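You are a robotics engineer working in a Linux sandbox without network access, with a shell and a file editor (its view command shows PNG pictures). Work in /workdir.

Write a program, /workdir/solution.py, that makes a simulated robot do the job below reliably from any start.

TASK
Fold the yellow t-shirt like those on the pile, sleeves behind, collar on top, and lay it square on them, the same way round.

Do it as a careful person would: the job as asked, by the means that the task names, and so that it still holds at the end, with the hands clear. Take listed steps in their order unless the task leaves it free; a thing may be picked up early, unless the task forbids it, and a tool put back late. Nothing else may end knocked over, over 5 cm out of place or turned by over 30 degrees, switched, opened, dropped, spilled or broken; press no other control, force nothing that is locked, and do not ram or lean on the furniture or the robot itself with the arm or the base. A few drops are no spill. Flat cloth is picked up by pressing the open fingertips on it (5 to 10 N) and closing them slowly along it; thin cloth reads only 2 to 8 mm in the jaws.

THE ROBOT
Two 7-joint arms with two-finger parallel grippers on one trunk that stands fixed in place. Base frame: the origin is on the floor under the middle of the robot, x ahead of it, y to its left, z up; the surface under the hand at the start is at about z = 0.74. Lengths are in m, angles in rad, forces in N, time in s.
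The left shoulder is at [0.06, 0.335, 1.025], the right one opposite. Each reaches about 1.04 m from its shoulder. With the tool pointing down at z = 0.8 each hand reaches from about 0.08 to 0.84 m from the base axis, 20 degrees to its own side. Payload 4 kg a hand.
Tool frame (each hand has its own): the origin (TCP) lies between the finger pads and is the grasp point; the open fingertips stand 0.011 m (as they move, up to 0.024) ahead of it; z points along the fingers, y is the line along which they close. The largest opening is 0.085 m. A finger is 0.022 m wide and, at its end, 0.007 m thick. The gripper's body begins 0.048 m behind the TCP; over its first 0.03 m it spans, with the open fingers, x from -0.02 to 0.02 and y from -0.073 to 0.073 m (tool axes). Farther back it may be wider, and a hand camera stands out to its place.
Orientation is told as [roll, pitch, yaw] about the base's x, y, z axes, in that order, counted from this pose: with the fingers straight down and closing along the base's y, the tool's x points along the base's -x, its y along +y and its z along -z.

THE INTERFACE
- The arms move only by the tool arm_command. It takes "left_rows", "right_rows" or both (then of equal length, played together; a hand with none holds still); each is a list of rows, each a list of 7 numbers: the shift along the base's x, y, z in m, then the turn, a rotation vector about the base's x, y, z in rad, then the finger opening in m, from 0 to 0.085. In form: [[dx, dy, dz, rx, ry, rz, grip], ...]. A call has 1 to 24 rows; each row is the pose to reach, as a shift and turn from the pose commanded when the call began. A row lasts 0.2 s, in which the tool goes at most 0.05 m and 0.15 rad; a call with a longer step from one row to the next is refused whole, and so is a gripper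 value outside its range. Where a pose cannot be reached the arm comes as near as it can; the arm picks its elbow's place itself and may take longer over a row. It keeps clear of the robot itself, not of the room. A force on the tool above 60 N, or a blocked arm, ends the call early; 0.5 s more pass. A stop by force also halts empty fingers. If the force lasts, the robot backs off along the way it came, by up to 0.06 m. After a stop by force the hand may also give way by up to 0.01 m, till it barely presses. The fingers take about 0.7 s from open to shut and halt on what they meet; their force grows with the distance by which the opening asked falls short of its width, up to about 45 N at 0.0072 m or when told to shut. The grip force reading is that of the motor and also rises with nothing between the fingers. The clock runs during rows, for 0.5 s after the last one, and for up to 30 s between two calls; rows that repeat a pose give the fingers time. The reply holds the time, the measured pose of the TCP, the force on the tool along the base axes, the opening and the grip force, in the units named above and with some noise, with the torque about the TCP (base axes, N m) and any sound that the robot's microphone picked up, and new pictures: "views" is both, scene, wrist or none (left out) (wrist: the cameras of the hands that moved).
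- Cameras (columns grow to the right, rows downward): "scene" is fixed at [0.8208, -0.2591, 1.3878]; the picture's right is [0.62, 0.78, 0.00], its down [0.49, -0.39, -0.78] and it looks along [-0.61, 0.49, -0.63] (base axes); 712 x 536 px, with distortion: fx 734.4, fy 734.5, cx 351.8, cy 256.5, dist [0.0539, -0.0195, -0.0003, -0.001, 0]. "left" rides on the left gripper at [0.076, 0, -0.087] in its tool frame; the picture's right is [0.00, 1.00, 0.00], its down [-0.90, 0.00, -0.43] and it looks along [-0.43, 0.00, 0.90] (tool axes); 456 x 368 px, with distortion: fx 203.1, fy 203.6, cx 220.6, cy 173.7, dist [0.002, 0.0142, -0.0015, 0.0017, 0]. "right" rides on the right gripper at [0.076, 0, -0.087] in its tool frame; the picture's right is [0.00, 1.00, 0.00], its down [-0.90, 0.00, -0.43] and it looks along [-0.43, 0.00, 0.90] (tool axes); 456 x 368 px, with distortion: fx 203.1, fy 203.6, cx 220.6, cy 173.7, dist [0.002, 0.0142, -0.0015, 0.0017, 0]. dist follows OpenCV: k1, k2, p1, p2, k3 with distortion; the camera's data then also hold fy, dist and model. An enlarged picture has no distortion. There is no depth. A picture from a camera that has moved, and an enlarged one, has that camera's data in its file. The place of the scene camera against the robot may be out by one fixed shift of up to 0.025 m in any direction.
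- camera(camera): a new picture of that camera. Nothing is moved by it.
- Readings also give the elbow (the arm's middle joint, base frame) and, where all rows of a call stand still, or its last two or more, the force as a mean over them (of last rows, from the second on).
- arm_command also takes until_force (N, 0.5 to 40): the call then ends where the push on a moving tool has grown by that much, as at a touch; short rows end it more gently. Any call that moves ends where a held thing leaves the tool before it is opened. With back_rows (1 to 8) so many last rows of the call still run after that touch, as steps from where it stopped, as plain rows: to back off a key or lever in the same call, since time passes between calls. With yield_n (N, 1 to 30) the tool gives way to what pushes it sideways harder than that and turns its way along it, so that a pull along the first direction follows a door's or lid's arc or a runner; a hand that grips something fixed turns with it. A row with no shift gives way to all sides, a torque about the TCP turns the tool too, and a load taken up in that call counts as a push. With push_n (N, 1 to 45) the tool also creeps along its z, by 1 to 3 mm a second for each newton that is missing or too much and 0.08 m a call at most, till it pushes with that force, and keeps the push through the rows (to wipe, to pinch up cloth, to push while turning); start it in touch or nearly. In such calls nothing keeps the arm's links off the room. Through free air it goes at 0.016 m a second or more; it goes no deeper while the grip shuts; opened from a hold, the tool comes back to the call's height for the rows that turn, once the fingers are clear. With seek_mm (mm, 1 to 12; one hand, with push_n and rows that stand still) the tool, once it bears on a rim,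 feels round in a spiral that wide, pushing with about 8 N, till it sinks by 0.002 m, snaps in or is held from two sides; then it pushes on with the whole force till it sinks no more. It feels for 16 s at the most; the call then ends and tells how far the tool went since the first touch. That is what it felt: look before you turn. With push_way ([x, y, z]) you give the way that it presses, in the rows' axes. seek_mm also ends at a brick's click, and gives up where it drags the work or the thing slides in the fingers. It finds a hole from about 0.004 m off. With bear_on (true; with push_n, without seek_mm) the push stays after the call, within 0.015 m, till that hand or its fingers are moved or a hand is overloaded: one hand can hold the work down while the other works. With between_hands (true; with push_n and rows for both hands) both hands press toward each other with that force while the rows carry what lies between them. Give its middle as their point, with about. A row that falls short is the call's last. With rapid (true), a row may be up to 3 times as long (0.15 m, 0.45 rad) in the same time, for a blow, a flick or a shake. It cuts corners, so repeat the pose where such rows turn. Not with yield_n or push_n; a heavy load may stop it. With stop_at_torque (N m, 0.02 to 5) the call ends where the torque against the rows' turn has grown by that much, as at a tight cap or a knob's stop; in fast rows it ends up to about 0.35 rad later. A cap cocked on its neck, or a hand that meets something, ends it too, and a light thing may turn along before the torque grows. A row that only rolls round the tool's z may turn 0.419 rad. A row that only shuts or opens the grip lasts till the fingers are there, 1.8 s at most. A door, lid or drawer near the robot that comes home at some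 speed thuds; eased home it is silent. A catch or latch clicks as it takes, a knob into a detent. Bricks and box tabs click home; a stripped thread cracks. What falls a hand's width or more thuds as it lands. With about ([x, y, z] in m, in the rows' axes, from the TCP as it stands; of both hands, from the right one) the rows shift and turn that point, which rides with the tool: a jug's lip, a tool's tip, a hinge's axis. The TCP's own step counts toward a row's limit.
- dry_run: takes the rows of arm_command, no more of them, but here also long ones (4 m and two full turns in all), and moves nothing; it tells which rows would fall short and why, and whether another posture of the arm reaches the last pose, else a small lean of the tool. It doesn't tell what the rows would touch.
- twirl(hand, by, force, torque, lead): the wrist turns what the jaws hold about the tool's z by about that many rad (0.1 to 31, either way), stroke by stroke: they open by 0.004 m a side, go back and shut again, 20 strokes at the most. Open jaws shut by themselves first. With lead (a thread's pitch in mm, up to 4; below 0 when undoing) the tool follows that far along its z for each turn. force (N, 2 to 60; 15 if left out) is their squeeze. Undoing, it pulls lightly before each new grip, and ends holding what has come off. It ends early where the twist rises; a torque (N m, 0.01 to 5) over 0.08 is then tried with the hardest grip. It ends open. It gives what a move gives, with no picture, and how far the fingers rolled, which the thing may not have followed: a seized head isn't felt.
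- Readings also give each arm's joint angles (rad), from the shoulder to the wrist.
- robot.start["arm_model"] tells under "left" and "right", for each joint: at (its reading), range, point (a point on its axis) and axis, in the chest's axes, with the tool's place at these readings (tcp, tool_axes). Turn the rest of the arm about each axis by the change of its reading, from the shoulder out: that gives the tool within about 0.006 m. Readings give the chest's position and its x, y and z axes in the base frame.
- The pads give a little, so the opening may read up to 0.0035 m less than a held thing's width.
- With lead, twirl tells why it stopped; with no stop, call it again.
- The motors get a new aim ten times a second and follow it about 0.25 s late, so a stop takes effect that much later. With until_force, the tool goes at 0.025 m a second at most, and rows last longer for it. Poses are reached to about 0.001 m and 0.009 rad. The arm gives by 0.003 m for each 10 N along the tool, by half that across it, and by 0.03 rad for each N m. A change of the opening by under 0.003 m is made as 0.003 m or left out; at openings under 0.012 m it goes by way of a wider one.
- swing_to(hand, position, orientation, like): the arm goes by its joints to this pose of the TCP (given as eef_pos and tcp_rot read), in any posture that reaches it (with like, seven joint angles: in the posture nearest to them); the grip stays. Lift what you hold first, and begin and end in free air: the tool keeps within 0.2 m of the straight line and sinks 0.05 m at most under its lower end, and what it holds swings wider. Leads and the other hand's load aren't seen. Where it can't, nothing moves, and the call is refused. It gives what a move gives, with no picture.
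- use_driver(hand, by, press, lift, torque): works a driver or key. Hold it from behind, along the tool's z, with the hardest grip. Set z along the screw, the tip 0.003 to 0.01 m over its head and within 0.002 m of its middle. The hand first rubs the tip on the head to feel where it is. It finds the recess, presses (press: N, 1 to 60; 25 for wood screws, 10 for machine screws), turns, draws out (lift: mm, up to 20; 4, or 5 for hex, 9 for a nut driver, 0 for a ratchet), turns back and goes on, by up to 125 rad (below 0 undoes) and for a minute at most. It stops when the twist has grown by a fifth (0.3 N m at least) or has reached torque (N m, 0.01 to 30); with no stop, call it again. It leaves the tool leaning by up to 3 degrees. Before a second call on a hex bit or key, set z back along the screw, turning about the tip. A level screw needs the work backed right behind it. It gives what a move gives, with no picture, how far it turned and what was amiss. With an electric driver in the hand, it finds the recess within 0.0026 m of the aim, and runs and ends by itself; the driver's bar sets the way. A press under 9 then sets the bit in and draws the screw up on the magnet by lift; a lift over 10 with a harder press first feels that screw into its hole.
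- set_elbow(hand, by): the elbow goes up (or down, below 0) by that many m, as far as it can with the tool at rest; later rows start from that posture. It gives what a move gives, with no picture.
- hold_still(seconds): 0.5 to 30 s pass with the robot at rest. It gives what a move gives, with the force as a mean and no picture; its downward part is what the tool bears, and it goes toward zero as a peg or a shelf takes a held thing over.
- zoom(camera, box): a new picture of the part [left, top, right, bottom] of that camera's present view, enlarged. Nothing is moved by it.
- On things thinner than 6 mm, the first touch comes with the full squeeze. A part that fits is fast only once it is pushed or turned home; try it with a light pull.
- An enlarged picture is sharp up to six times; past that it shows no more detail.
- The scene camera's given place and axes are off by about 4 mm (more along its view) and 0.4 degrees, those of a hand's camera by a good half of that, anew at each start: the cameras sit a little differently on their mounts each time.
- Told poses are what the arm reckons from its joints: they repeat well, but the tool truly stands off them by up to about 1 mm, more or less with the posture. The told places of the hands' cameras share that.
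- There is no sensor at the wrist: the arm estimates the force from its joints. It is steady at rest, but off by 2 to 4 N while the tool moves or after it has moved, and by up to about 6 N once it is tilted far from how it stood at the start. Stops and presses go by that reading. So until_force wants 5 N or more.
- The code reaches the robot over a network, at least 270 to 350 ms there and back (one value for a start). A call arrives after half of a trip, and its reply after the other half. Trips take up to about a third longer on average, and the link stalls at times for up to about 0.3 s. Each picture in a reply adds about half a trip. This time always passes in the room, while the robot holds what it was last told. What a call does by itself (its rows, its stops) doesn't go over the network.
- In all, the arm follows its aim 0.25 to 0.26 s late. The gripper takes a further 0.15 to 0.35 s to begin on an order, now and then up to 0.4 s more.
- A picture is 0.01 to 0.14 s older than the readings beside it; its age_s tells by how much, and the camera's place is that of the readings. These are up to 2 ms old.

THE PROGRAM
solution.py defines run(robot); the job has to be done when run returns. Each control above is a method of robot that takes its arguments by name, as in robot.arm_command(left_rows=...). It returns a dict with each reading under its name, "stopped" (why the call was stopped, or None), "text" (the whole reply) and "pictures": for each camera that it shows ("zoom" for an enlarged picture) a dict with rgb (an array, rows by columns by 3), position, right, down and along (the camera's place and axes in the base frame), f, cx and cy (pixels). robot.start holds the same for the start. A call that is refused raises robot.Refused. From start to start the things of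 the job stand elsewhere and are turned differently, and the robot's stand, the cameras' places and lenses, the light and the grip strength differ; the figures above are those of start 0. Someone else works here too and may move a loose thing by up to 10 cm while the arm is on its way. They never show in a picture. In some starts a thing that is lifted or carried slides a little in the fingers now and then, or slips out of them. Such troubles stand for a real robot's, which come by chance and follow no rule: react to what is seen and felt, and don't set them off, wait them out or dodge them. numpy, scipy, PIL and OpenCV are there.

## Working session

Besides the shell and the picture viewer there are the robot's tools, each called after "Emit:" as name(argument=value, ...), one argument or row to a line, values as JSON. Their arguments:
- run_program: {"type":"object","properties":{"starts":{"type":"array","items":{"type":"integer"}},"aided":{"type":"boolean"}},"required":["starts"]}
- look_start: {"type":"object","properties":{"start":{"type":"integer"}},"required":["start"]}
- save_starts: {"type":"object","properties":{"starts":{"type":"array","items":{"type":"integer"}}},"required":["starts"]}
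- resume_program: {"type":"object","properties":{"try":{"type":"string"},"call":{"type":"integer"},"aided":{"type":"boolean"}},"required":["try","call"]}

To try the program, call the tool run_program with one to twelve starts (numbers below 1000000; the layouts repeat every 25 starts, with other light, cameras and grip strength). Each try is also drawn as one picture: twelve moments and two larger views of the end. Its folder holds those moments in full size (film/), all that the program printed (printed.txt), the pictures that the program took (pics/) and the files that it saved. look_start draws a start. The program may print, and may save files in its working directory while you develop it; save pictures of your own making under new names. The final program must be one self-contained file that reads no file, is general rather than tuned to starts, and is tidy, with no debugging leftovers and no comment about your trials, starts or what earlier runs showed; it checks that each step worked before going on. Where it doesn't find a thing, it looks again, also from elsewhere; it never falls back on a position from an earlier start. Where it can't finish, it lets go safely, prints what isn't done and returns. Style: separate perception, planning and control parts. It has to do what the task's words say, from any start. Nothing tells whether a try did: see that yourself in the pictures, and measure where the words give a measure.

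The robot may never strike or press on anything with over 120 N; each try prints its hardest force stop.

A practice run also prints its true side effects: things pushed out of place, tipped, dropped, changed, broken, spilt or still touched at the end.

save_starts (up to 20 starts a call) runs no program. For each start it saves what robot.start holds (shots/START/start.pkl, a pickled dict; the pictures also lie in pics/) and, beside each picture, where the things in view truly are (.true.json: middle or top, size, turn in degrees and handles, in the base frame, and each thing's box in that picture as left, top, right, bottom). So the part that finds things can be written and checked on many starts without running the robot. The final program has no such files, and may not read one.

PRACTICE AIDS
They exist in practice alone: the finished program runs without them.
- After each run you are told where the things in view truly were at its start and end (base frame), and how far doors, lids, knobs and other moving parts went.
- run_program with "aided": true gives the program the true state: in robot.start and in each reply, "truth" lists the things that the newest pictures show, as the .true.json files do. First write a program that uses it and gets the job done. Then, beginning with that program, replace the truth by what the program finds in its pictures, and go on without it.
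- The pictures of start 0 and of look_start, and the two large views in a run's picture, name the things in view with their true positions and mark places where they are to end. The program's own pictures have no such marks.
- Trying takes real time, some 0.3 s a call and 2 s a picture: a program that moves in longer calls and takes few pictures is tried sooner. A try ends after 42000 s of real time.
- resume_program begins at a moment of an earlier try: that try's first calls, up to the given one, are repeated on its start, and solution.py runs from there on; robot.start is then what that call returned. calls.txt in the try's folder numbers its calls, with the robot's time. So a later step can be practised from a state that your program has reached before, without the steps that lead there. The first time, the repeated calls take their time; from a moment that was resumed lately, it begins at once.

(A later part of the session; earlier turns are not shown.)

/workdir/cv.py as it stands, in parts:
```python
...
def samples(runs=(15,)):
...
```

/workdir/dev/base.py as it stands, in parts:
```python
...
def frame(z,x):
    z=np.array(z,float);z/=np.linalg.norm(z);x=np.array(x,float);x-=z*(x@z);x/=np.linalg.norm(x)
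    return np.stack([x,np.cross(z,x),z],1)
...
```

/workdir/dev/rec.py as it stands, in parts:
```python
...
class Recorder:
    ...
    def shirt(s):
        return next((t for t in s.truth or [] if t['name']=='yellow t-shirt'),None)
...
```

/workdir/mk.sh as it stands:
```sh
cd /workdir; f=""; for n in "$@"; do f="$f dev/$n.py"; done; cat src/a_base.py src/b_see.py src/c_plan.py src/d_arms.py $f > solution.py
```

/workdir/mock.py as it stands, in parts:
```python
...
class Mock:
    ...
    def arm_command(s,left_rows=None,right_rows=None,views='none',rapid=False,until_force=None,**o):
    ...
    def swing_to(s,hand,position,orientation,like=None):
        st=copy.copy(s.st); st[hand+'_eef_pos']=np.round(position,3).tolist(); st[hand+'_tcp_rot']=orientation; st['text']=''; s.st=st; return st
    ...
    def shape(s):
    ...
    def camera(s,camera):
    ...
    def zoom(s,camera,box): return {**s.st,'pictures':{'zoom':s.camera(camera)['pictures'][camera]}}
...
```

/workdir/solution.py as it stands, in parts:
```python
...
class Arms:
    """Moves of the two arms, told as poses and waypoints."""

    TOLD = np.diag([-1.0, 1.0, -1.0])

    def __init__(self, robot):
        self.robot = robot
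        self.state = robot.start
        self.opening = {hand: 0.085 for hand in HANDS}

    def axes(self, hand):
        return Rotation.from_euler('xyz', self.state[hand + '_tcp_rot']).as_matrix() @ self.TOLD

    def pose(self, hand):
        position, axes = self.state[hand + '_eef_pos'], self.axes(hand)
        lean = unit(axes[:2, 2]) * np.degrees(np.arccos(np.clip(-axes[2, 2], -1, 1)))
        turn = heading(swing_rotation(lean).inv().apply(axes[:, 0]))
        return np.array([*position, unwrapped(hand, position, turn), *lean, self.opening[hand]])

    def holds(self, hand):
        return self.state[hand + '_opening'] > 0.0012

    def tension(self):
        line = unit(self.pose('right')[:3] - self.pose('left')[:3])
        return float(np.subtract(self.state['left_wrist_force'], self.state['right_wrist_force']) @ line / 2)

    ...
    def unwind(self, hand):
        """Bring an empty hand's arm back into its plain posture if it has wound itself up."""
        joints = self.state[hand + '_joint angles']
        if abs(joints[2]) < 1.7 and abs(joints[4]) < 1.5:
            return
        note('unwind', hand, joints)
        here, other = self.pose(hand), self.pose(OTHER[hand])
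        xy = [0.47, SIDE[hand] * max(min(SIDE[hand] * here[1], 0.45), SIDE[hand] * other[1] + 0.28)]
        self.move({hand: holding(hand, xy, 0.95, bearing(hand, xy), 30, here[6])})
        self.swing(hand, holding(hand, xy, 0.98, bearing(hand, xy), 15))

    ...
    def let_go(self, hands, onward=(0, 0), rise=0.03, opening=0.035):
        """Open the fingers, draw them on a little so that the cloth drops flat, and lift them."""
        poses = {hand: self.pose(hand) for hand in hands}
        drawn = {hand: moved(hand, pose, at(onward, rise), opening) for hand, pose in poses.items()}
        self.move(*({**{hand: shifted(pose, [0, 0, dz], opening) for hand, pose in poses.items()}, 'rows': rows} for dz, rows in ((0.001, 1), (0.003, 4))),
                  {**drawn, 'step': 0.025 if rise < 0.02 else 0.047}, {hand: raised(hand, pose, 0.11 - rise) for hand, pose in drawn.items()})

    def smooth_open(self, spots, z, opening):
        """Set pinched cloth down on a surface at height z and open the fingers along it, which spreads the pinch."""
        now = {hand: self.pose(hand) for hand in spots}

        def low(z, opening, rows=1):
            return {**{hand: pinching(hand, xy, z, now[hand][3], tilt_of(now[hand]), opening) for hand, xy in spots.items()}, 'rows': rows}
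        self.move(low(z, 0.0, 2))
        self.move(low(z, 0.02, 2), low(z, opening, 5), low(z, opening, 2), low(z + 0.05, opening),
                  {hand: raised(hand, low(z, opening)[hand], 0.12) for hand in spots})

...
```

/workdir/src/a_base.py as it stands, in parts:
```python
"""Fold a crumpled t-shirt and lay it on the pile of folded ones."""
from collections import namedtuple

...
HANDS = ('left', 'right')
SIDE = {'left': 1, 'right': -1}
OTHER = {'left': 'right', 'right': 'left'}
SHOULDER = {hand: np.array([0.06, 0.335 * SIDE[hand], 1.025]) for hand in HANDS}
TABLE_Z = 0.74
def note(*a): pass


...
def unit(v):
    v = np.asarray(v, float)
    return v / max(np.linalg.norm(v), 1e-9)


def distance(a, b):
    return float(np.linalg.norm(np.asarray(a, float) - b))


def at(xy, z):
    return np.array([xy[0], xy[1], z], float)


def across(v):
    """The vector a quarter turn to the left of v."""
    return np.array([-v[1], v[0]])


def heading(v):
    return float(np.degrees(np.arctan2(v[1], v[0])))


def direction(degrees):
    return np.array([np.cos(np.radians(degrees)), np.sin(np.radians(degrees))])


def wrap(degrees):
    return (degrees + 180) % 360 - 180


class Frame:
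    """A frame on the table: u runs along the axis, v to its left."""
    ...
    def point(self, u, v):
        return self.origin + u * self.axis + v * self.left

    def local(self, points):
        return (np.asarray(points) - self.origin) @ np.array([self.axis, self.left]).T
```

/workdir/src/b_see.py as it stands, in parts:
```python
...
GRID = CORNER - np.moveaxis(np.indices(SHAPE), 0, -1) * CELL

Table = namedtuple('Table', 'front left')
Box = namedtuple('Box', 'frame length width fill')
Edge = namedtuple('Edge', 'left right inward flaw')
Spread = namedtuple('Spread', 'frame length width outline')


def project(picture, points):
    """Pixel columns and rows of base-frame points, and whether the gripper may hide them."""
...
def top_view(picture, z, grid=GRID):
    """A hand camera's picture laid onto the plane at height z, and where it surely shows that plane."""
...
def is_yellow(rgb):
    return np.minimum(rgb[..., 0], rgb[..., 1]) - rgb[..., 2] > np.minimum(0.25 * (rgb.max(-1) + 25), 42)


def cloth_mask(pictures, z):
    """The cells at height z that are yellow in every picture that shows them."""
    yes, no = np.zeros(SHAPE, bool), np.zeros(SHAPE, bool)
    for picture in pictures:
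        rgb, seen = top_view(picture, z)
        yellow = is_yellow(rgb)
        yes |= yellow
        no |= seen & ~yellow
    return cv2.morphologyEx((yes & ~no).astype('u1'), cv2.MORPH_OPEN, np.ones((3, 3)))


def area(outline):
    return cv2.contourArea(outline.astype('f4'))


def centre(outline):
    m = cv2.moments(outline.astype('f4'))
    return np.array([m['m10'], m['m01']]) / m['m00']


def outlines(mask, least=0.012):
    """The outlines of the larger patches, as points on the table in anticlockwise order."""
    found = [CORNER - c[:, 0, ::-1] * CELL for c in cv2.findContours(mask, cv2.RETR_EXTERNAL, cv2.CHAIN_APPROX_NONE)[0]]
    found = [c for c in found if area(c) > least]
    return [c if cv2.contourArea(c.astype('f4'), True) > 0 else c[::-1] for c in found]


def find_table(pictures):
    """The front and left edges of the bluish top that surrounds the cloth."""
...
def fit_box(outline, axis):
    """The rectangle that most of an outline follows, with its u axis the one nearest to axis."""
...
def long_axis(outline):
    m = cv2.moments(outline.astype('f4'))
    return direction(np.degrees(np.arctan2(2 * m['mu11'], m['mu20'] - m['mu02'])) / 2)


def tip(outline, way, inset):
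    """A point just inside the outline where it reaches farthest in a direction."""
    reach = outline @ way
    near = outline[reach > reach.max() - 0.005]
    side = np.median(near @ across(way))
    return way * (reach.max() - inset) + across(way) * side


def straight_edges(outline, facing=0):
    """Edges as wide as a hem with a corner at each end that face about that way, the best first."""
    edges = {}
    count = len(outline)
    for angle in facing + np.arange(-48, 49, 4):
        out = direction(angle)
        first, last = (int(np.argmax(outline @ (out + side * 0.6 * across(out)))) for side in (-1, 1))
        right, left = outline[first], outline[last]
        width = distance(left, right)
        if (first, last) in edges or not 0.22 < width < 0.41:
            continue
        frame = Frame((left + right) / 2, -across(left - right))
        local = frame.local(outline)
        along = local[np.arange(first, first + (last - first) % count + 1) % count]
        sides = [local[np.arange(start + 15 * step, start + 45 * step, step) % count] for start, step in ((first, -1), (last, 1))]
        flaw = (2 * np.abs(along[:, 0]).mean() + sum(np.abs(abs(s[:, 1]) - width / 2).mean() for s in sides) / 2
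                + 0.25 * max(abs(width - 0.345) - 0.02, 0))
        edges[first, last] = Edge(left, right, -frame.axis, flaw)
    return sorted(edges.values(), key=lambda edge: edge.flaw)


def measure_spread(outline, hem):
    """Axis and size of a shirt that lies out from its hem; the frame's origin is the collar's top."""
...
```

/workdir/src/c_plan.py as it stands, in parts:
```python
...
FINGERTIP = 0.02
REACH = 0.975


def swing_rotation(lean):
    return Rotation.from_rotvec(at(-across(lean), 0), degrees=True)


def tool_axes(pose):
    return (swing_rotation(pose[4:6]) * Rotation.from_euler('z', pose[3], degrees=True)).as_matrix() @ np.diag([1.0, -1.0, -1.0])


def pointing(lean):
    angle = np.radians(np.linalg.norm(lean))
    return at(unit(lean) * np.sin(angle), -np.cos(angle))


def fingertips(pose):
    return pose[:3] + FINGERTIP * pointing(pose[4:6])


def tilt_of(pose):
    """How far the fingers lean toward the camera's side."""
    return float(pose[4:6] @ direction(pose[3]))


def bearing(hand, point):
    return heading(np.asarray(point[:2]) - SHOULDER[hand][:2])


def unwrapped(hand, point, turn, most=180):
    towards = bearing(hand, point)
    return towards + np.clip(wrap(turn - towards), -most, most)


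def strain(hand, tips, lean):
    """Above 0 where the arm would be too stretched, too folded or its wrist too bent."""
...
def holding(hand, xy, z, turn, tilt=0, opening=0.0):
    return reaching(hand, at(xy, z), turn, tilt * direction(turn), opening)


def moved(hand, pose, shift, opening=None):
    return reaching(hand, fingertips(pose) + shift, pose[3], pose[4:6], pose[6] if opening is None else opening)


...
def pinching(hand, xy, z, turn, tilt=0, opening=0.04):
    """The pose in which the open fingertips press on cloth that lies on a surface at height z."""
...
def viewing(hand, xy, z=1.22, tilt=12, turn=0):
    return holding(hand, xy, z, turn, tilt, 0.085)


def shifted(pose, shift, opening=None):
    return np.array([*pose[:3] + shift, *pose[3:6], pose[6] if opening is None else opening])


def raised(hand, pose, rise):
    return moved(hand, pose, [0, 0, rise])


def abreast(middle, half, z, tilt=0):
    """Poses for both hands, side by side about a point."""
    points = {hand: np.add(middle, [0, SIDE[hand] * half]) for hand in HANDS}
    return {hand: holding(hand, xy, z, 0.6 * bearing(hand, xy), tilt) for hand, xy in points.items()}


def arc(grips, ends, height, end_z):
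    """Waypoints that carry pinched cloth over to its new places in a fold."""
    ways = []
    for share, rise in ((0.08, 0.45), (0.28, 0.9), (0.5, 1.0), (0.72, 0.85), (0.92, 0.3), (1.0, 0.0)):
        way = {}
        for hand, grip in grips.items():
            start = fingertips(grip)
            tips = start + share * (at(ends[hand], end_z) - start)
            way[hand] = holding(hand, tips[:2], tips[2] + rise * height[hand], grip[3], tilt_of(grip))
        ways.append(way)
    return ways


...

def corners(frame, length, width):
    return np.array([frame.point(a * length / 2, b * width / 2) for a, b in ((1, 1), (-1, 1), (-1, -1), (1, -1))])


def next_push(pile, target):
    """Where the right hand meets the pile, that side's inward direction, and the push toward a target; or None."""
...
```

View /workdir/tmp/a.png

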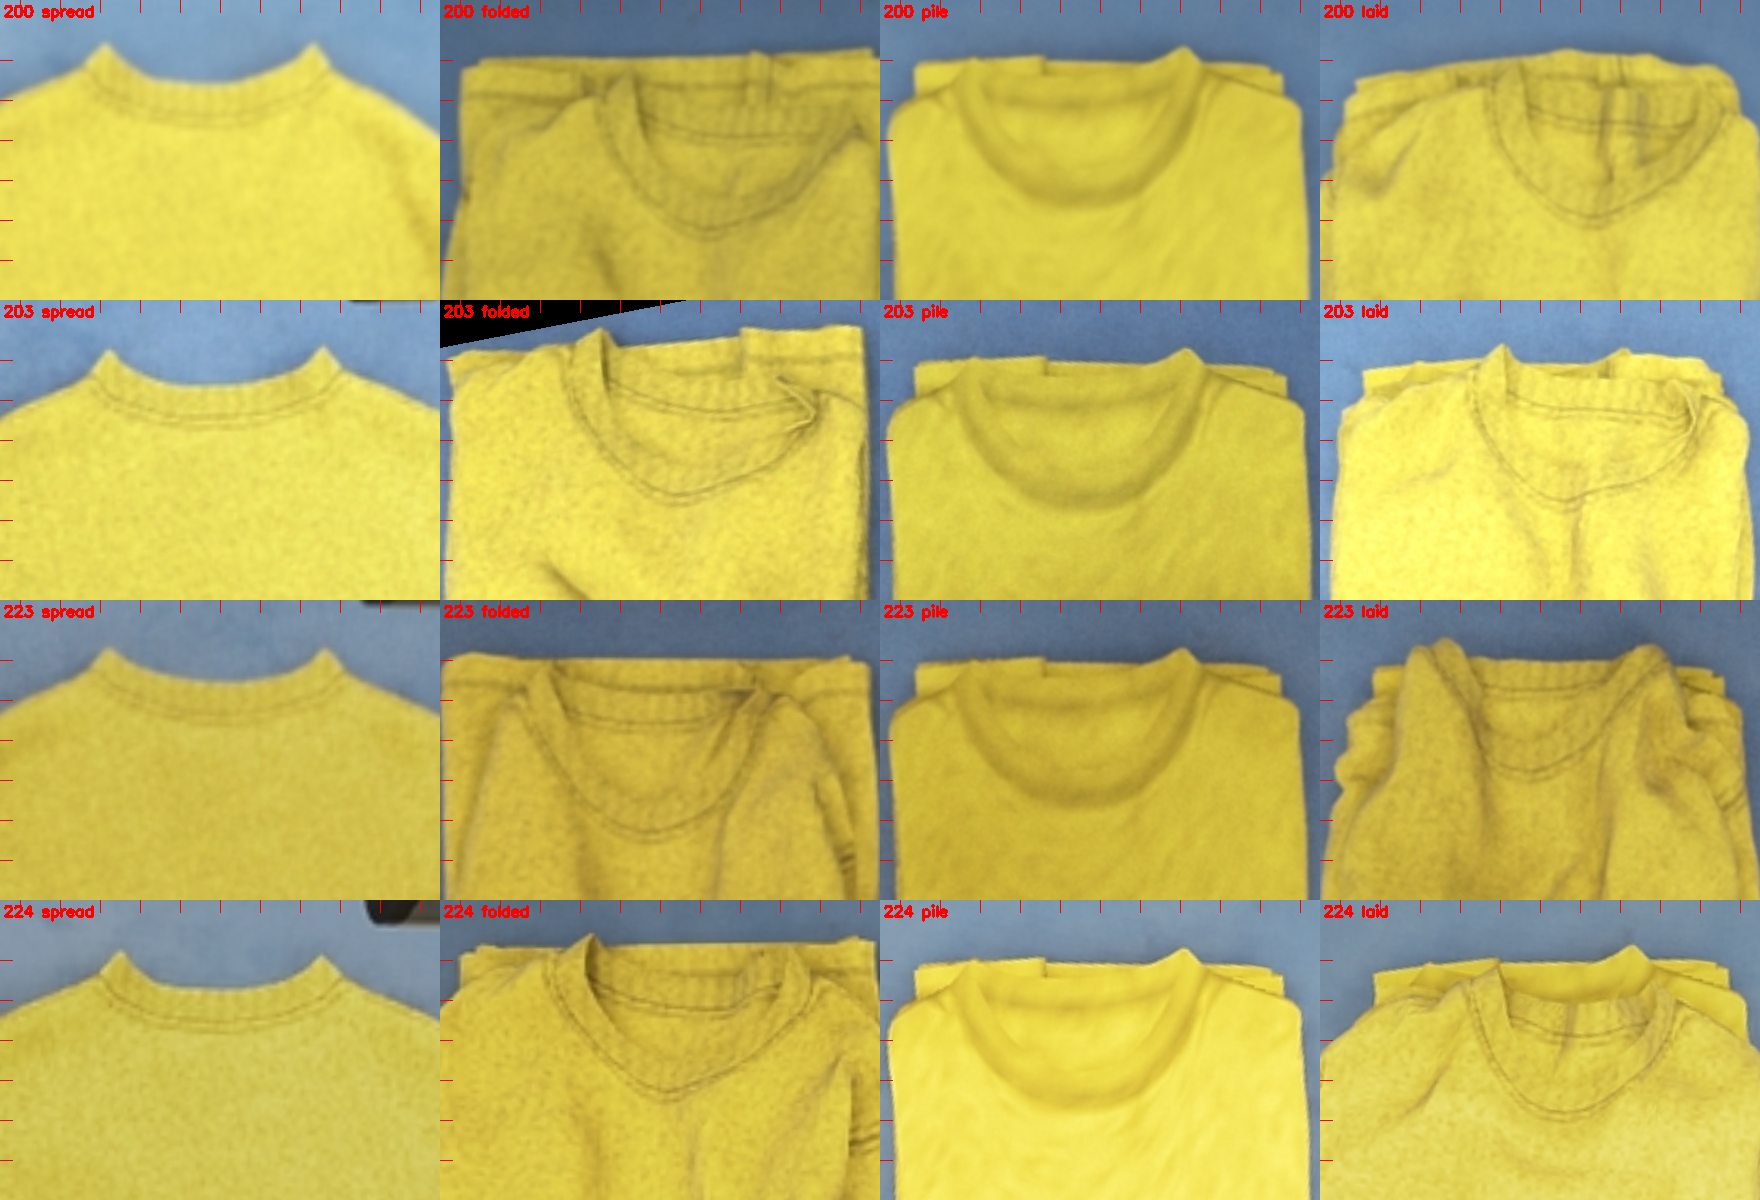

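```bash
cd /workdir && cat >> src/b_see.py <<'E'


def find_collar(picture, z, edge):
    """The deep front neckline near an edge, whose frame points outward: how clear it is, and its lowest point."""
    grid = edge.origin + (np.moveaxis(np.indices((150, 260)), 0, -1) - (130, 130)) * 0.001 @ np.array([edge.axis, edge.left])
    rgb, _ = top_view(picture, z, grid)
    cloth = cv2.erode(is_yellow(rgb).astype('u1'), np.ones((11, 11))) > 0
    if cloth.mean() < 0.3:
        return Collar(0.0, edge.origin)
    shade = np.log(rgb[..., 0] + rgb[..., 1] + 1)
    seams = cv2.GaussianBlur(shade, (0, 0), 4.0) - cv2.GaussianBlur(shade, (0, 0), 1.2)
    seams = np.clip(seams / (np.percentile(abs(seams[cloth]), 60) + 1e-6), -3, 3) * cloth
    best = Collar(0.0, edge.origin)
    s = np.linspace(-1, 1, 60)
    rows, columns = np.mgrid[25:85, 75:186]
    for half, power, skew in product((40, 45, 50, 55), (1.8, 2.2, 2.6), (-8, -4, 0, 4, 8)):
        du, dv = np.rint([40 * abs(s) ** power, half * s + skew * s * s * (half < 50)]).astype(int)
        along = np.array([seams[25 + a:85 + a, 75 + b:186 + b] for a, b in zip(du, dv)])
        score = np.sort(along.reshape(6, 10, *rows.shape).mean(1), axis=0)[:4].mean(0)
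        k = np.unravel_index(np.argmax(score), score.shape)
        if score[k] > best.clarity:
            best = Collar(float(score[k]), grid[rows[k], columns[k]])
    return best
E
sed -i "s/^Spread = namedtuple.*/&\nCollar = namedtuple('Collar', 'clarity point')/" src/b_see.py && sed -i 's/^from collections import namedtuple/&\nfrom itertools import product/' src/a_base.py && sh mk.sh ids e8 rec && cat > ct.py <<'E'
from cv import *
import time,collections
R=collections.defaultdict(list)
for s,stage,raw,zo,z,o in samples((15,)):
    if stage=='strip': continue
    if stage=='spread':
        try: sp=S.measure_spread(o,S.straight_edges(o)[0]); Fs={stage:S.Frame(sp.frame.origin,-sp.frame.axis)}
        except Exception: continue
    else:
        b=S.fit_box(o,(1,0)); Fs={stage:S.Frame(b.frame.point(b.length/2,0),b.frame.axis)}
        if stage in('pile','heap'):
            Fs[stage+' near']=S.Frame(b.frame.point(-b.length/2,0),-b.frame.axis); Fs[stage+' left']=S.Frame(b.frame.point(0,b.width/2),b.frame.left)
    for n,F in Fs.items():
        t=time.time(); c=max((S.find_collar(p,z,F) for p in zo),key=lambda c:c.clarity)
        R[n].append(f"{s}:{c.clarity:.1f}"+(str((F.local(c.point)*1000).round().astype(int).tolist()).replace(' ','') if n in('pile','folded','laid') else ''))
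for n,l in R.items(): print(n,*l)
print(time.time()-t)
E
python ct.py
```

```text
heap 200:0.9 203:0.7 205:0.9 206:0.8 208:1.0 210:1.0 213:1.2 216:1.3 219:1.1 221:2.2 223:1.1 224:1.0
heap near 200:1.1 203:0.6 205:1.0 206:1.1 208:0.9 210:0.9 213:1.2 216:1.0 219:0.9 221:0.6 223:0.9 224:1.0
heap left 200:0.9 203:1.3 205:0.8 206:0.8 208:0.8 210:1.0 213:0.7 216:0.7 219:0.7 221:0.7 223:0.9 224:0.7
spread 200:0.5 203:0.5 205:0.4 206:0.4 208:0.5 210:0.5 213:0.5 216:0.6 219:0.5 223:0.6 224:0.5
folded 200:1.9[-84,-30] 203:1.5[-77,-25] 205:1.4[-76,55] 206:1.3[-80,-17] 208:1.4[-72,-8] 210:0.6[-59,4] 213:0.8[-96,-1] 216:1.0[-63,-24] 219:1.2[-52,25] 223:1.7[-86,5] 224:1.5[-72,-5]
pile 200:2.9[-69,12] 203:2.6[-72,9] 205:2.6[-70,10] 206:2.7[-69,13] 208:2.8[-69,10] 210:2.7[-71,11] 213:2.6[-71,10] 216:2.7[-72,7] 219:2.8[-71,12] 223:2.8[-69,11] 224:2.8[-71,11]
pile near 200:0.6 203:0.7 205:0.8 206:0.6 208:0.7 210:0.6 213:0.7 216:0.6 219:0.7 223:0.7 224:0.6
pile left 200:0.5 203:0.5 205:0.5 206:0.5 208:0.5 210:0.6 213:0.6 216:0.5 219:0.6 223:0.6 224:0.4
laid 200:1.9[-78,-29] 203:1.3[-71,-12] 205:0.4[-58,-51] 206:0.6[-48,-14] 208:2.0[-48,-14] 210:2.4[-66,3] 213:2.7[-67,12] 216:1.4[-78,-30] 219:0.8[-51,42] 223:1.5[-55,6] 224:2.0[-76,-14]
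0.03052806854248047
```

```bash
cd /workdir && sed -i 's/ \* (half < 50)\]/]/' src/b_see.py && cat >> src/b_see.py <<'E'


def collar_tips(outline, frame):
    """The two tips of the collar, for a frame that runs from the collar along the shirt."""
    u, v = frame.local(outline).T
    return [outline[np.argmin(u + 9 * (abs(v - side * 0.055) > 0.035))] for side in (1, -1)]
E
sh mk.sh ids e8 rec && cat > st.py <<'E'
from cv import *
import sys
sp=None
for s,stage,raw,zo,z,o in samples([int(a) for a in sys.argv[1:]]):
    if stage=='spread':
        try: e=S.straight_edges(o)[0]; sp=S.measure_spread(o,e)
        except Exception: sp=None
        if sp is None: print(s,'none'); continue
        F=sp.frame; T=S.collar_tips(o,F); u,v=F.local(o).T
        print(s,'spread L%.3f W%.3f A%.3f flaw%.3f'%(sp.length,sp.width,S.area(o),e.flaw),(F.local(T)*1000).round().astype(int).ravel(),'sl %.3f %.3f'%(v.max(),v.min()),'h%.0f'%F.heading,end=' | ')
    if stage=='strip' and sp:
        C=np.mean(S.collar_tips(o,F),0); u,v=F.local(o).T; far=u>u.max()-0.04
        H=F.point(np.median(u[u>u.max()-0.02]),(v[far].max()+v[far].min())/2)
        G=S.Frame(C,H-C); u,v=G.local(o).T
        print('C',(F.local(C)*1000).round().astype(int),'H',(F.local(H)*1000).round().astype(int),*[[int(1000*(sd*v)[abs(u-a)<0.01].max()) for a in(.06,.12,.18,.24,.34,.44)] for sd in(1,-1)],end=' ')
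    if stage=='folded':
        b=S.fit_box(o,(1,0)); print('P %.3f %.3f'%(b.length,b.width))
E
python st.py 15
```

```text
200 spread L0.484 W0.340 A0.161 flaw0.013 [ -2  44  -3 -60] sl 0.218 -0.216 h0 | C [  4 -10] H [493   0] [116, 118, 131, 118, 113, 109] [77, 79, 82, 90, 96, 105] P 0.232 0.217
203 spread L0.480 W0.343 A0.164 flaw0.018 [  0  56  -4 -60] sl 0.221 -0.223 h-2 | C [-4  2] H [481  -7] [129, 111, 106, 106, 105, 101] [83, 82, 79, 82, 89, 98] P 0.222 0.204
205 spread L0.489 W0.345 A0.170 flaw0.009 [  0  47  -1 -59] sl 0.213 -0.223 h-1 | C [31  1] H [520 -53] [101, 100, 100, 101, 101, 97] [108, 112, 108, 108, 106, 103] P 0.225 0.206
206 spread L0.484 W0.346 A0.167 flaw0.006 [  0  45  -1 -55] sl 0.226 -0.222 h-1 | C [ 1 -5] H [487  -6] [112, 105, 108, 109, 110, 111] [93, 94, 93, 93, 99, 108] P 0.230 0.213
208 spread L0.481 W0.338 A0.163 flaw0.010 [ -1  49   0 -51] sl 0.215 -0.203 h-1 | C [ 2 -4] H [485  -2] [101, 104, 100, 99, 102, 102] [86, 98, 97, 100, 100, 103] P 0.227 0.201
210 spread L0.486 W0.345 A0.162 flaw0.020 [ -2  45  -4 -61] sl 0.206 -0.205 h1 | C [ 3 -8] H [491  -8] [118, 116, 115, 116, 112, 104] [90, 93, 92, 95, 99, 101] P 0.217 0.222
213 spread L0.486 W0.345 A0.164 flaw0.015 [  0  45   0 -63] sl 0.208 -0.204 h0 | C [  4 -11] H [492   7] [99, 101, 103, 104, 107, 105] [98, 98, 95, 97, 100, 101] P 0.228 0.211
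216 spread L0.488 W0.342 A0.165 flaw0.013 [  0  50  -2 -58] sl 0.220 -0.202 h0 | C [ 3 -3] H [492  -5] [110, 106, 106, 106, 108, 102] [75, 73, 73, 83, 95, 103] P 0.219 0.214
219 spread L0.486 W0.344 A0.167 flaw0.012 [ -2  44   0 -62] sl 0.219 -0.219 h-2 | C [  4 -14] H [486   7] [89, 86, 89, 93, 98, 104] [84, 83, 84, 88, 92, 101] P 0.214 0.205
223 spread L0.482 W0.339 A0.161 flaw0.021 [  0  48  -1 -58] sl 0.211 -0.205 h1 | C [ 1 -3] H [488  -4] [102, 101, 104, 104, 105, 103] [102, 105, 102, 105, 107, 102] P 0.235 0.214
224 spread L0.481 W0.341 A0.166 flaw0.015 [  0  44  -2 -60] sl 0.231 -0.214 h1 | C [ 3 -8] H [483 -11] [109, 115, 116, 117, 115, 106] [98, 91, 83, 92, 101, 102] P 0.224 0.242
```

```bash
cd /workdir && mkdir -p old/src_015 && cp src/* dev/e8.py old/src_015/ && python - <<'E'
import re
p='src/b_see.py'; s=open(p).read()
s=s[:s.index('def straight_edges')]
s=s.replace("""Table = namedtuple('Table', 'front left')
Box = namedtuple('Box', 'frame length width fill')
Edge = namedtuple('Edge', 'left right inward flaw')
Spread = namedtuple('Spread', 'frame length width outline')
Collar = namedtuple('Collar', 'clarity point')
""","""Table = namedtuple('Table', 'front left')
Box = namedtuple('Box', 'frame length width fill')
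Edge = namedtuple('Edge', 'left right inward flaw')
Shirt = namedtuple('Shirt', 'frame length width outline')
Collar = namedtuple('Collar', 'clarity point')
""")
s=s.replace('''def cloth_mask(''','''def is_blue(rgb):
    return rgb[..., 2] > 1.25 * rgb[..., 0] + 10


def cloth_mask(''')
s+='''def find_hem(outline, spread):
    """The edge most like a hem (straight, as wide, with square corners) among those that face within spread of ahead."""
    best = None
    count = len(outline)
    for angle in range(-spread, spread + 1, 4):
        out = direction(angle)
        first, last = (int(np.argmax(outline @ (out + side * 0.6 * across(out)))) for side in (-1, 1))
        right, left = outline[first], outline[last]
        width = distance(left, right)
        if not 0.22 < width < 0.41:
            continue
        frame = Frame((left + right) / 2, -across(left - right))
        local = frame.local(outline)
        along = local[np.arange(first, first + (last - first) % count + 1) % count]
        sides = [local[(start + step * np.arange(15, 45)) % count] for start, step in ((first, -1), (last, 1))]
        flaw = (2 * abs(along[:, 0]).mean() + np.mean([abs(abs(side[:, 1]) - width / 2).mean() for side in sides])
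                + 0.25 * max(abs(width - HEM_WIDTH) - 0.02, 0))
        if flaw < (best.flaw if best else 0.05):
            best = Edge(left, right, -frame.axis, flaw)
    return best


def measure_shirt(outline, axis):
    """A shirt that lies out lengthwise; its frame runs from between the collar's tips to the middle of the hem."""
    frame = Frame(centre(outline), axis)
    for _ in range(2):
        u, v = frame.local(outline).T
        first = np.argmin(u)
        second = np.argmin(u + (abs(abs(v - v[first]) - COLLAR_WIDTH) > 0.03))
        neck = (outline[first] + outline[second]) / 2
        end = np.median(u[u > u.max() - 0.03])
        sides = v[abs(u - end + 0.05) < 0.03]
        hem = frame.point(end, (sides.max() + sides.min()) / 2)
        frame = Frame(neck, hem - neck)
    return Shirt(frame, distance(hem, neck), np.ptp(sides), outline)


def flanks(shirt, side):
    """How far one side stands off the middle line, at even steps from the shoulder to the hem."""
    u, v = shirt.frame.local(shirt.outline).T
    return np.array([(side * v)[abs(u - at_u) < 0.02].max(initial=0) for at_u in np.linspace(0.07, shirt.length - 0.03, 10)])


def lies_flat(shirt):
    """Whether a shirt shows its full length and width, with both sleeves out."""
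    sides = np.array([flanks(shirt, side) for side in (1, -1)])
    return (abs(shirt.length - SHIRT_LENGTH) < 0.03 and abs(sides[:, 5:] - HEM_WIDTH / 2).max() < 0.022
            and sides[:, :4].max(1).min() > HEM_WIDTH / 2 + 0.018 and area(shirt.outline) > 0.9 * SHIRT_LENGTH * HEM_WIDTH)


def overhang(outline, box):
    """How far an outline sticks out of a box."""
    return float((abs(box.frame.local(outline)) - (box.length / 2, box.width / 2)).max())


def far_edge(box):
    return Frame(box.frame.point(box.length / 2, 0), box.frame.axis)


def has_moved(picture, outline, point):
    """Whether a close picture shows table inside an outline, or cloth well outside it, around a point."""
    grid = np.asarray(point) + (np.moveaxis(np.indices((35, 35)), 0, -1) - 17) * 0.004
    rgb, seen = top_view(picture, TABLE_Z + 0.01, grid)
    contour = outline.astype('f4')
    depth = np.reshape([cv2.pointPolygonTest(contour, xy, True) for xy in grid.reshape(-1, 2).tolist()], seen.shape)
    wrong = seen & ((depth > 0.012) & is_blue(rgb) | (depth < -0.025) & is_yellow(rgb))
    note('moved', int(wrong.sum()), int(seen.sum()))
    return wrong.sum() > 25


def find_collar(picture, z, edge):
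    """How clearly the deep neckline of a shirt's front shows at an edge whose frame points outward, and its lowest point."""
    grid = edge.origin + (np.moveaxis(np.indices((150, 260)), 0, -1) - 130) * 0.001 @ np.array([edge.axis, edge.left])
    rgb, _ = top_view(picture, z, grid)
    cloth = cv2.erode(is_yellow(rgb).astype('u1'), np.ones((11, 11))) > 0
    best = Collar(0.0, edge.origin)
    if cloth.mean() < 0.3:
        return best
    shade = np.log(rgb[..., 0] + rgb[..., 1] + 1)
    seams = cv2.GaussianBlur(shade, (0, 0), 4.0) - cv2.GaussianBlur(shade, (0, 0), 1.2)
    seams = np.clip(seams / (np.percentile(abs(seams[cloth]), 60) + 1e-6), -3, 3) * cloth
    s = np.linspace(-1, 1, 60)
    for half, power, skew in product((40, 45, 50, 55), (1.8, 2.2, 2.6), (-8, -4, 0, 4, 8)):
        curve = np.rint([25 + 40 * abs(s) ** power, 75 + half * s + skew * s * s]).astype(int).T
        pieces = np.array([seams[row:row + 60, column:column + 111] for row, column in curve]).reshape(6, 10, 60, 111).mean(1)
        clarity = np.sort(pieces, axis=0)[:4].mean(0)
        row, column = np.unravel_index(np.argmax(clarity), clarity.shape)
        if clarity[row, column] > best.clarity:
            best = Collar(float(clarity[row, column]), grid[25 + row, 75 + column])
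    return best


def zoom_box(picture, points):
    """The part of a picture, in its own proportions, that shows some points."""
    pixels = np.array(project(picture, points)[:2]).T
    size = np.array(picture['rgb'].shape[1::-1])
    half = size * np.clip((np.ptp(pixels, axis=0) / size).max(), 0.2, 1.0) / 2
    middle = np.clip((pixels.min(0) + pixels.max(0)) / 2, half, size - half)
    return [int(x) for x in (*middle - half, *middle + half)]
'''
open(p,'w').write(s)

p='src/a_base.py'; s=open(p).read()
s=s.replace("TABLE_Z = 0.74\n","TABLE_Z, TABLE_DEPTH = 0.74, 0.70\nSHIRT_LENGTH, HEM_WIDTH, COLLAR_WIDTH = 0.485, 0.345, 0.11\nTIME_LIMIT = 800\n")
s=s.replace('''def heading(v)''','''def corners(frame, length, width):
    return np.array([frame.point(a * length / 2, b * width / 2) for a, b in ((1, 1), (-1, 1), (-1, -1), (1, -1))])


def heading(v)''')
open(p,'w').write(s)

p='src/c_plan.py'; s=open(p).read()
s=s[:s.index('def arc(')]
s=s.replace("REACH = 0.975\n","""REACH = 0.975

Site = namedtuple('Site', 'y near hem')
Plan = namedtuple('Plan', 'grips path spots')
""")
s+='''def work_site(table, pile):
    """Where the shirt is folded: its middle line between the pile and the table's end, and its near and far limits."""
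    y = np.clip(0, max(pile.origin[1] + 0.42, table.left - 0.5), table.left - 0.28)
    return Site(y, max(table.front, 0.235) + 0.07, np.clip(0.83, table.front + 0.52, table.front + TABLE_DEPTH - 0.06))


def end_grip(hand, outline, way):
    """The pinch on the end of a heap that reaches farthest in a direction."""
    return pinching(hand, tip(outline, way, 0.005), TABLE_Z, heading(way), -12, V['bite'])


def hem_grips(hem):
    """The pinches just inside the two corners of a hem."""
    line = unit(hem.left - hem.right)
    spots = [hem.left + 0.015 * (hem.inward - line), hem.right + 0.015 * (hem.inward + line)]
    facing = np.sign(line[1])
    return {hand: pinching(hand, xy, TABLE_Z, heading(-facing * hem.inward)) for hand, xy in zip(HANDS, spots[::int(facing) or 1])}


def side_grips(shirt, same):
    """The hand of one side takes the hem's corner there, and the other hand the end of the sleeve; gives points and pinches."""
    frame, side, other = shirt.frame, SIDE[same], OTHER[same]
    u, v = frame.local(shirt.outline).T
    corner = shirt.outline[np.argmax(u + side * v)] - 0.014 * frame.axis - 0.008 * side * frame.left
    sleeve = tip(shirt.outline[u < shirt.length / 2], side * frame.left, 0.010)
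    turn = side * V['sleeve'] if V['sleeve'] else bearing(other, sleeve)
    return {same: (corner, pinching(same, corner, TABLE_Z, bearing(same, corner), 0, 0.022)),
            other: (sleeve, pinching(other, sleeve, TABLE_Z, turn, 39, 0.022))}


def plan_side_fold(shirt, same, half):
    """Fold what stands out on one side over a line half the folded width from the middle."""
    frame, side = shirt.frame, SIDE[same]
    grips, spots = {}, {}
    for hand, (xy, grip) in side_grips(shirt, same).items():
        u, v = frame.local(xy)
        line = half if hand == same else half + 0.010
        if side * v > line + 0.02:
            gathered = grip[6] / 4 * abs(direction(grip[3]) @ frame.axis)
            grips[hand], spots[hand] = grip, frame.point(u, side * (2 * line + gathered) - v)
    path = []
    for share, rise in ((0.08, 0.45), (0.28, 0.9), (0.5, 1.0), (0.72, 0.85), (0.92, 0.3), (1.0, 0.0)):
        path.append({'step': 0.04})
        for hand, grip in grips.items():
            start, end = fingertips(grip), at(spots[hand], TABLE_Z + 0.022)
            tips = start + share * (end - start)
            path[-1][hand] = holding(hand, tips[:2], tips[2] + rise * max(distance(start, end) / 4, 0.02), grip[3], tilt_of(grip))
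    return Plan(grips, path, spots)


def plan_turning_over(shirt, site):
    """Lift a flat shirt by its left side and lay it down toward the right, like a page."""
    grips = {hand: grip for hand, (_, grip) in side_grips(shirt, 'left').items()}

    def both(y, z):
        return {hand: holding(hand, [fingertips(grip)[0], site.y + y], z, grip[3], tilt_of(grip)) for hand, grip in grips.items()}
    return Plan(grips, [both(0.16, 0.85), both(0.12, 1.17), both(0.17, 1.15), both(-0.17, 0.80), both(-0.2, 0.765)], None)


def plan_half_fold(strip):
    """Take the shoulders, with the fingers closing along the strip, and carry them over to the hem."""
    frame = strip.frame
    u, v = frame.local(strip.outline).T
    shoulders = {}
    for hand, side in SIDE.items():
        off = side * min(0.082, flanks(strip, side)[0] - 0.015)
        shoulders[hand] = u[abs(v - off) < 0.004].min() + 0.012, off
    grips = {hand: pinching(hand, frame.point(*shoulders[hand]), TABLE_Z, frame.heading + 90 * SIDE[hand]) for hand in HANDS}
    start = np.mean([shoulder[0] for shoulder in shoulders.values()])
    end = strip.length - start + V['over']
    stations = ((start + 0.02, 0.045), (start + 0.09, 0.12), (start + 0.17, 0.165), (end - 0.143, 0.155), (end - 0.048, 0.065), (end, 0.025))
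    path = [{hand: holding(hand, frame.point(along, shoulders[hand][1] - 0.003 * SIDE[hand]), TABLE_Z + rise, grip[3], tilt_of(grip))
             for hand, grip in grips.items()} for along, rise in stations]
    return Plan(grips, path, None)


def plan_laying(outline, packet, pile, top):
    """Lift the folded shirt by its far corners, set its fold on the pile's near edge and lay the rest down away from it."""
    source, target = packet.frame, pile.frame
    u, v = source.local(outline).T
    turns = {'left': np.clip(bearing('left', target.point(0.095, 0.08)) - target.heading, -70, -35), 'right': 50}
    tilts = {'left': 48, 'right': 33}
    bite, places, grips = V['carry'], {}, {}
    for hand, side in SIDE.items():
        far = u[abs(side * v - packet.width / 2 + 0.025) < 0.008].max(initial=0) - 0.001
        flank = (side * v)[abs(u - far + 0.035) < 0.012].max(initial=0) - 0.001
        inset = 0.011 + abs(across(direction(turns[hand]))) * (bite / 2 - 0.015)
        places[hand] = np.array([far - inset[0], side * (flank - inset[1])])
        grips[hand] = pinching(hand, source.point(*places[hand]), TABLE_Z, source.heading + turns[hand], tilts[hand], bite)
    start = np.mean([place[0] for place in places.values()])
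    hang = start + packet.length / 2
    near = -pile.length / 2
    end = near + hang

    def point(frame, hand, along):
        return frame.point(along + places[hand][0] - start, places[hand][1] - SIDE[hand] * 0.006)

    def both(frame, along, z, step=0.047):
        return {'step': step, **{hand: holding(hand, point(frame, hand, along), z, grip[3] - source.heading + frame.heading, tilt_of(grip))
                                 for hand, grip in grips.items()}}
    path = [both(source, start - 0.015, TABLE_Z + 0.05), both(source, start - 0.08, TABLE_Z + 0.15), both(source, start - 0.17, top + hang + 0.05),
            both(target, near + 0.003, top + hang + 0.04, 0.035), both(target, near, top + hang + 0.005, 0.035),
            both(target, end - hang / 2, top + hang * 0.58, 0.035), both(target, end - 0.02, top + 0.045, 0.035), both(target, end, top + 0.02, 0.035)]
    return Plan(grips, path, {hand: point(target, hand, end) for hand in HANDS})


def patting(hands, xy, z):
    """The hand and the pose that lay the fingers flattest over a point."""
    for tilt, turn, hand in product((75, 69, 63, 57, 51, 45), (0, -25, 25, -50, 50), hands):
        way = direction(bearing(hand, xy) + turn)
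        tips = at(xy + 0.035 * way, z + 0.011)
        if not any(strain(hand, tips + [0, 0, rise], tilt * way) for rise in (0, 0.08)):
            return hand, np.array([*tips - FINGERTIP * pointing(tilt * way), heading(way), *tilt * way, 0.04])
    return None, None


def push_poses(contact, normal, shift):
    """Waypoints in which the right hand's open fingers, side by side and leaning clear, push a side of the pile; or None."""
    ahead = abs(wrap(heading(normal) - bearing('right', contact + shift / 2))) < 90
    turn = unwrapped('right', contact, heading(normal if ahead else -normal))
    tilts = sorted(range(6, 49, 3), key=lambda tilt: abs(tilt - 21)) if ahead else range(-6, 37, 3)
    start, end = contact - 0.045 * normal, contact + shift - 0.011 * normal
    ways = []
    for xy, rise, step in ((start, 0.05, 0.047), (start, 0.006, 0.025), (contact - 0.02 * normal, 0.006, 0.047),
                           (end, 0.006, 0.02), (end - 0.03 * normal, 0.01, 0.047)):
        tilt = next((tilt for tilt in tilts if not strain('right', at(xy, TABLE_Z + 0.015), tilt * direction(turn))), None)
        if tilt is None:
            return None
        lean = tilt * direction(turn)
        tips = at(xy, TABLE_Z + rise + 0.011 * abs(np.sin(np.radians(tilt))))
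        ways.append({'right': np.array([*tips - 0.011 * pointing(lean), turn, *lean, 0.085]), 'step': step})
    return ways


def next_push(pile, target):
    """The waypoints of the next push that brings the pile toward a target, and the pile after it; or None."""
    frame = pile.frame
    error = target - frame.origin
    sides = [(sign * normal, size / 2 + 0.005) for normal, size in ((frame.axis, pile.length), (frame.left, pile.width)) for sign in (1, -1)]
    for normal, half in sorted(sides, key=lambda side: -side[0] @ error):
        way = direction(heading(normal) + np.clip(wrap(heading(error) - heading(normal)), -20, 20))
        shift = way * min(error @ way, error @ normal / (way @ normal))
        ways = error @ normal > 0.01 and push_poses(frame.origin - way * half / (way @ normal), normal, shift)
        if ways:
            return ways, pile._replace(frame=Frame(frame.origin + shift, frame.axis))
    return None


def can_push(pile, target, table, keep_off):
    """Whether two pushes slide the pile there, on the table and clear of some points."""
    for _ in range(2):
        push = distance(pile.frame.origin, target) > 0.015 and next_push(pile, target)
        if push:
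            pile = push[1]
            if (corners(pile.frame, pile.length, pile.width)[:, 0].min() < table.front - 0.01
                    or abs(pile.frame.local(keep_off)).max(1).min() < 0.15):
                return False
    return distance(pile.frame.origin, target) <= 0.015


def in_reach(frame, slack=0.0):
    """Whether the left hand reaches all along the left side of a pile."""
    return max(distance(at(frame.point(u, 0.08), z), SHOULDER['left']) for u, z in ((0.095, 0.79), (-0.11, 1.0))) < REACH + slack


def place_in_reach(pile, table, keep_off):
    """The nearest place in reach of both hands to which the pile can be pushed, and from which it can be pushed back."""
    frame = pile.frame
    shifts = np.mgrid[-0.3:0.151:0.01, 0:0.451:0.01].reshape(2, -1).T.round(3)
    for shift in sorted(shifts, key=lambda s: np.hypot(1.2 * s[0], s[1]) + 0.4 * min(abs(s @ frame.axis), abs(s @ frame.left))):
        place = pile._replace(frame=Frame(frame.origin + shift, frame.axis))
        if (in_reach(place.frame) and can_push(pile, place.frame.origin, table, keep_off)
                and can_push(place, frame.origin, table, [[0, 0]])):
            return place.frame.origin
    return None
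'''
open(p,'w').write(s)
E
cat > src/d_arms.py <<'E'


# ======================================================================== control

class Spoiled(Exception):
    """A step went wrong, and the shirt has to be spread out anew."""


class Stuck(Exception):
    """The job cannot be finished."""


class Arms:
    """Moves of the two arms, told as poses and waypoints."""

    TOLD = np.diag([-1.0, 1.0, -1.0])

    def __init__(self, robot):
        self.robot = robot
        self.state = robot.start
        self.opening = {hand: 0.085 for hand in HANDS}
        self.farthest = np.inf

    def axes(self, hand):
        return Rotation.from_euler('xyz', self.state[hand + '_tcp_rot']).as_matrix() @ self.TOLD

    def pose(self, hand):
        position, axes = self.state[hand + '_eef_pos'], self.axes(hand)
        lean = unit(axes[:2, 2]) * np.degrees(np.arccos(np.clip(-axes[2, 2], -1, 1)))
        turn = heading(swing_rotation(lean).inv().apply(axes[:, 0]))
        return np.array([*position, unwrapped(hand, position, turn), *lean, self.opening[hand]])

    def shut(self):
        return [hand for hand in HANDS if self.opening[hand] < 0.005]

    def holds(self, hand):
        return self.state[hand + '_opening'] > 0.0012

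    def push_up(self, hand):
        return self.state[hand + '_wrist_force'][2]

    def photo(self, hand):
        return self.robot.camera(camera=hand)['pictures'][hand]

    def close_up(self, hand, picture, points):
        return self.robot.zoom(camera=hand, box=zoom_box(picture, points))['pictures']['zoom']

    def swing(self, hand, pose):
        """Go to a pose by the joints, into a posture with the elbow up and the wrist unwound; by rows if that is refused."""
        angles = Rotation.from_matrix(tool_axes(pose) @ self.TOLD).as_euler('xyz')
        like = [-float(np.radians(bearing(hand, pose))), 0.4, 0.0, 1.5, 0.0, 1.0, 0.0]
        try:
            self.state = self.robot.swing_to(hand=hand, position=pose[:3].tolist(), orientation=angles.tolist(), like=like)
        except self.robot.Refused:
            note('refused')
            self.move({hand: pose})

    def unwind(self, hand):
        """Bring an empty hand's arm back into its plain posture if it has wound itself up."""
        joints = self.state[hand + '_joint angles']
        if abs(joints[2]) < 1.7 and abs(joints[4]) < 1.5:
            return
        note('unwind', hand, joints)
        here, other = self.pose(hand), self.pose(OTHER[hand])
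        xy = [0.47, SIDE[hand] * max(min(SIDE[hand] * here[1], 0.45), SIDE[hand] * other[1] + 0.28)]
        self.move({hand: holding(hand, xy, 0.95, bearing(hand, xy), 30, here[6])})
        self.swing(hand, holding(hand, xy, 0.98, bearing(hand, xy), 15))

    def go(self, poses):
        """Take empty hands to poses in free air."""
        for hand in poses:
            self.unwind(hand)
        self.move(poses)

    def track(self, ways):
        """Poses row by row through waypoints, which name hands and may set 'rows' or 'step'; kept off the wall."""
        now = {hand: self.pose(hand) for hand in HANDS if any(hand in way for way in ways)}
        track = []
        for way in ways:
            goal = {hand: way.get(hand, pose) for hand, pose in now.items()}
            goal = {hand: shifted(pose, [min(self.farthest - fingertips(pose)[0], 0), 0, 0]) for hand, pose in goal.items()}
            step, count = way.get('step', 0.047), way.get('rows', 1)
            for hand in now:
                turns = Rotation.from_matrix([tool_axes(pose) for pose in np.linspace(now[hand], goal[hand], 7)])
                count = max(count, distance(now[hand][:3], goal[hand][:3]) / step,
                            6 * (turns[1:] * turns[:-1].inv()).magnitude().max() / 0.14)
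            count = int(np.ceil(count))
            track += [{hand: now[hand] + (goal[hand] - now[hand]) * k / count for hand in now} for k in range(1, count + 1)]
            now = goal
        return track

    def rows(self, hand, poses):
        origin, axes = self.pose(hand)[:3], self.axes(hand)
        return [[*(pose[:3] - origin).tolist(), *Rotation.from_matrix(tool_axes(pose) @ axes.T).as_rotvec().tolist(),
                 float(np.clip(pose[6], 0, 0.085))] for pose in poses]

    def move(self, *ways, **options):
        """Follow waypoints, going on past rows that fall short; False if the arms were stopped."""
        misses = 0
        while ways and misses < 3:
            track = self.track(ways)
            part, hands = track[:24], list(track[0])
            rows = {hand + '_rows': self.rows(hand, [row[hand] for row in part]) for hand in hands}
            self.state = self.robot.arm_command(**rows, **options)
            gaps = [max(distance(self.pose(hand)[:3], row[hand][:3]) for hand in hands) for row in part]
            arrived = gaps[-1] < 0.015 and not self.state['stopped']
            last = len(part) - 1 if arrived else int(np.argmin(gaps))
            self.opening.update({hand: part[last][hand][6] for hand in hands})
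            if self.state['stopped']:
                return False
            ways = track[last + 1:] if arrived else track[min(last + 2, len(track) - 1):]
            misses += not arrived
        return True

    def carry(self, *ways, **options):
        """Follow waypoints with pinched cloth, and make sure that it is still held."""
        if not self.move(*ways, **options):
            raise Spoiled(f"the arms were stopped: {self.state['stopped']}")
        if not all(self.holds(hand) for hand in self.shut()):
            raise Spoiled('the cloth slipped out of the fingers')

    def touch(self, hand, pose, clearance, force):
        """Lower a hand toward a pose until it bears on something, and lift it again; gives how far above the pose that was."""
        above = {hand: shifted(pose, [0, 0, clearance])}
        self.move({hand: raised(hand, pose, clearance + 0.05)}, above)
        before = self.push_up(hand)
        self.move({hand: pose}, until_force=force)
        height = self.pose(hand)[2] - pose[2] + max(self.push_up(hand) - before, 0) / 10000
        note('touch', height, self.push_up(hand) - before)
        self.move(above, {hand: raised(hand, pose, clearance + 0.05)})
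        return height

    def press(self, grips, least):
        """Set the fingertips down at the grips and correct their height until each presses gently."""
        before = {hand: self.push_up(hand) for hand in grips}
        if not self.move({**{hand: shifted(pose, [0, 0, 0.02]) for hand, pose in grips.items()}, 'step': 0.035}, {**grips, 'rows': 2}):
            return False
        for _ in range(2):
            forces = {hand: self.push_up(hand) - before[hand] for hand in grips}
            note('press', {h: round(f, 1) for h, f in forces.items()})
            if all(least < force < 16 for force in forces.values()):
                break
            self.move({hand: shifted(self.pose(hand), [0, 0, np.clip((force - 9) / 2500, -0.004, 0.004) - force / 3300])
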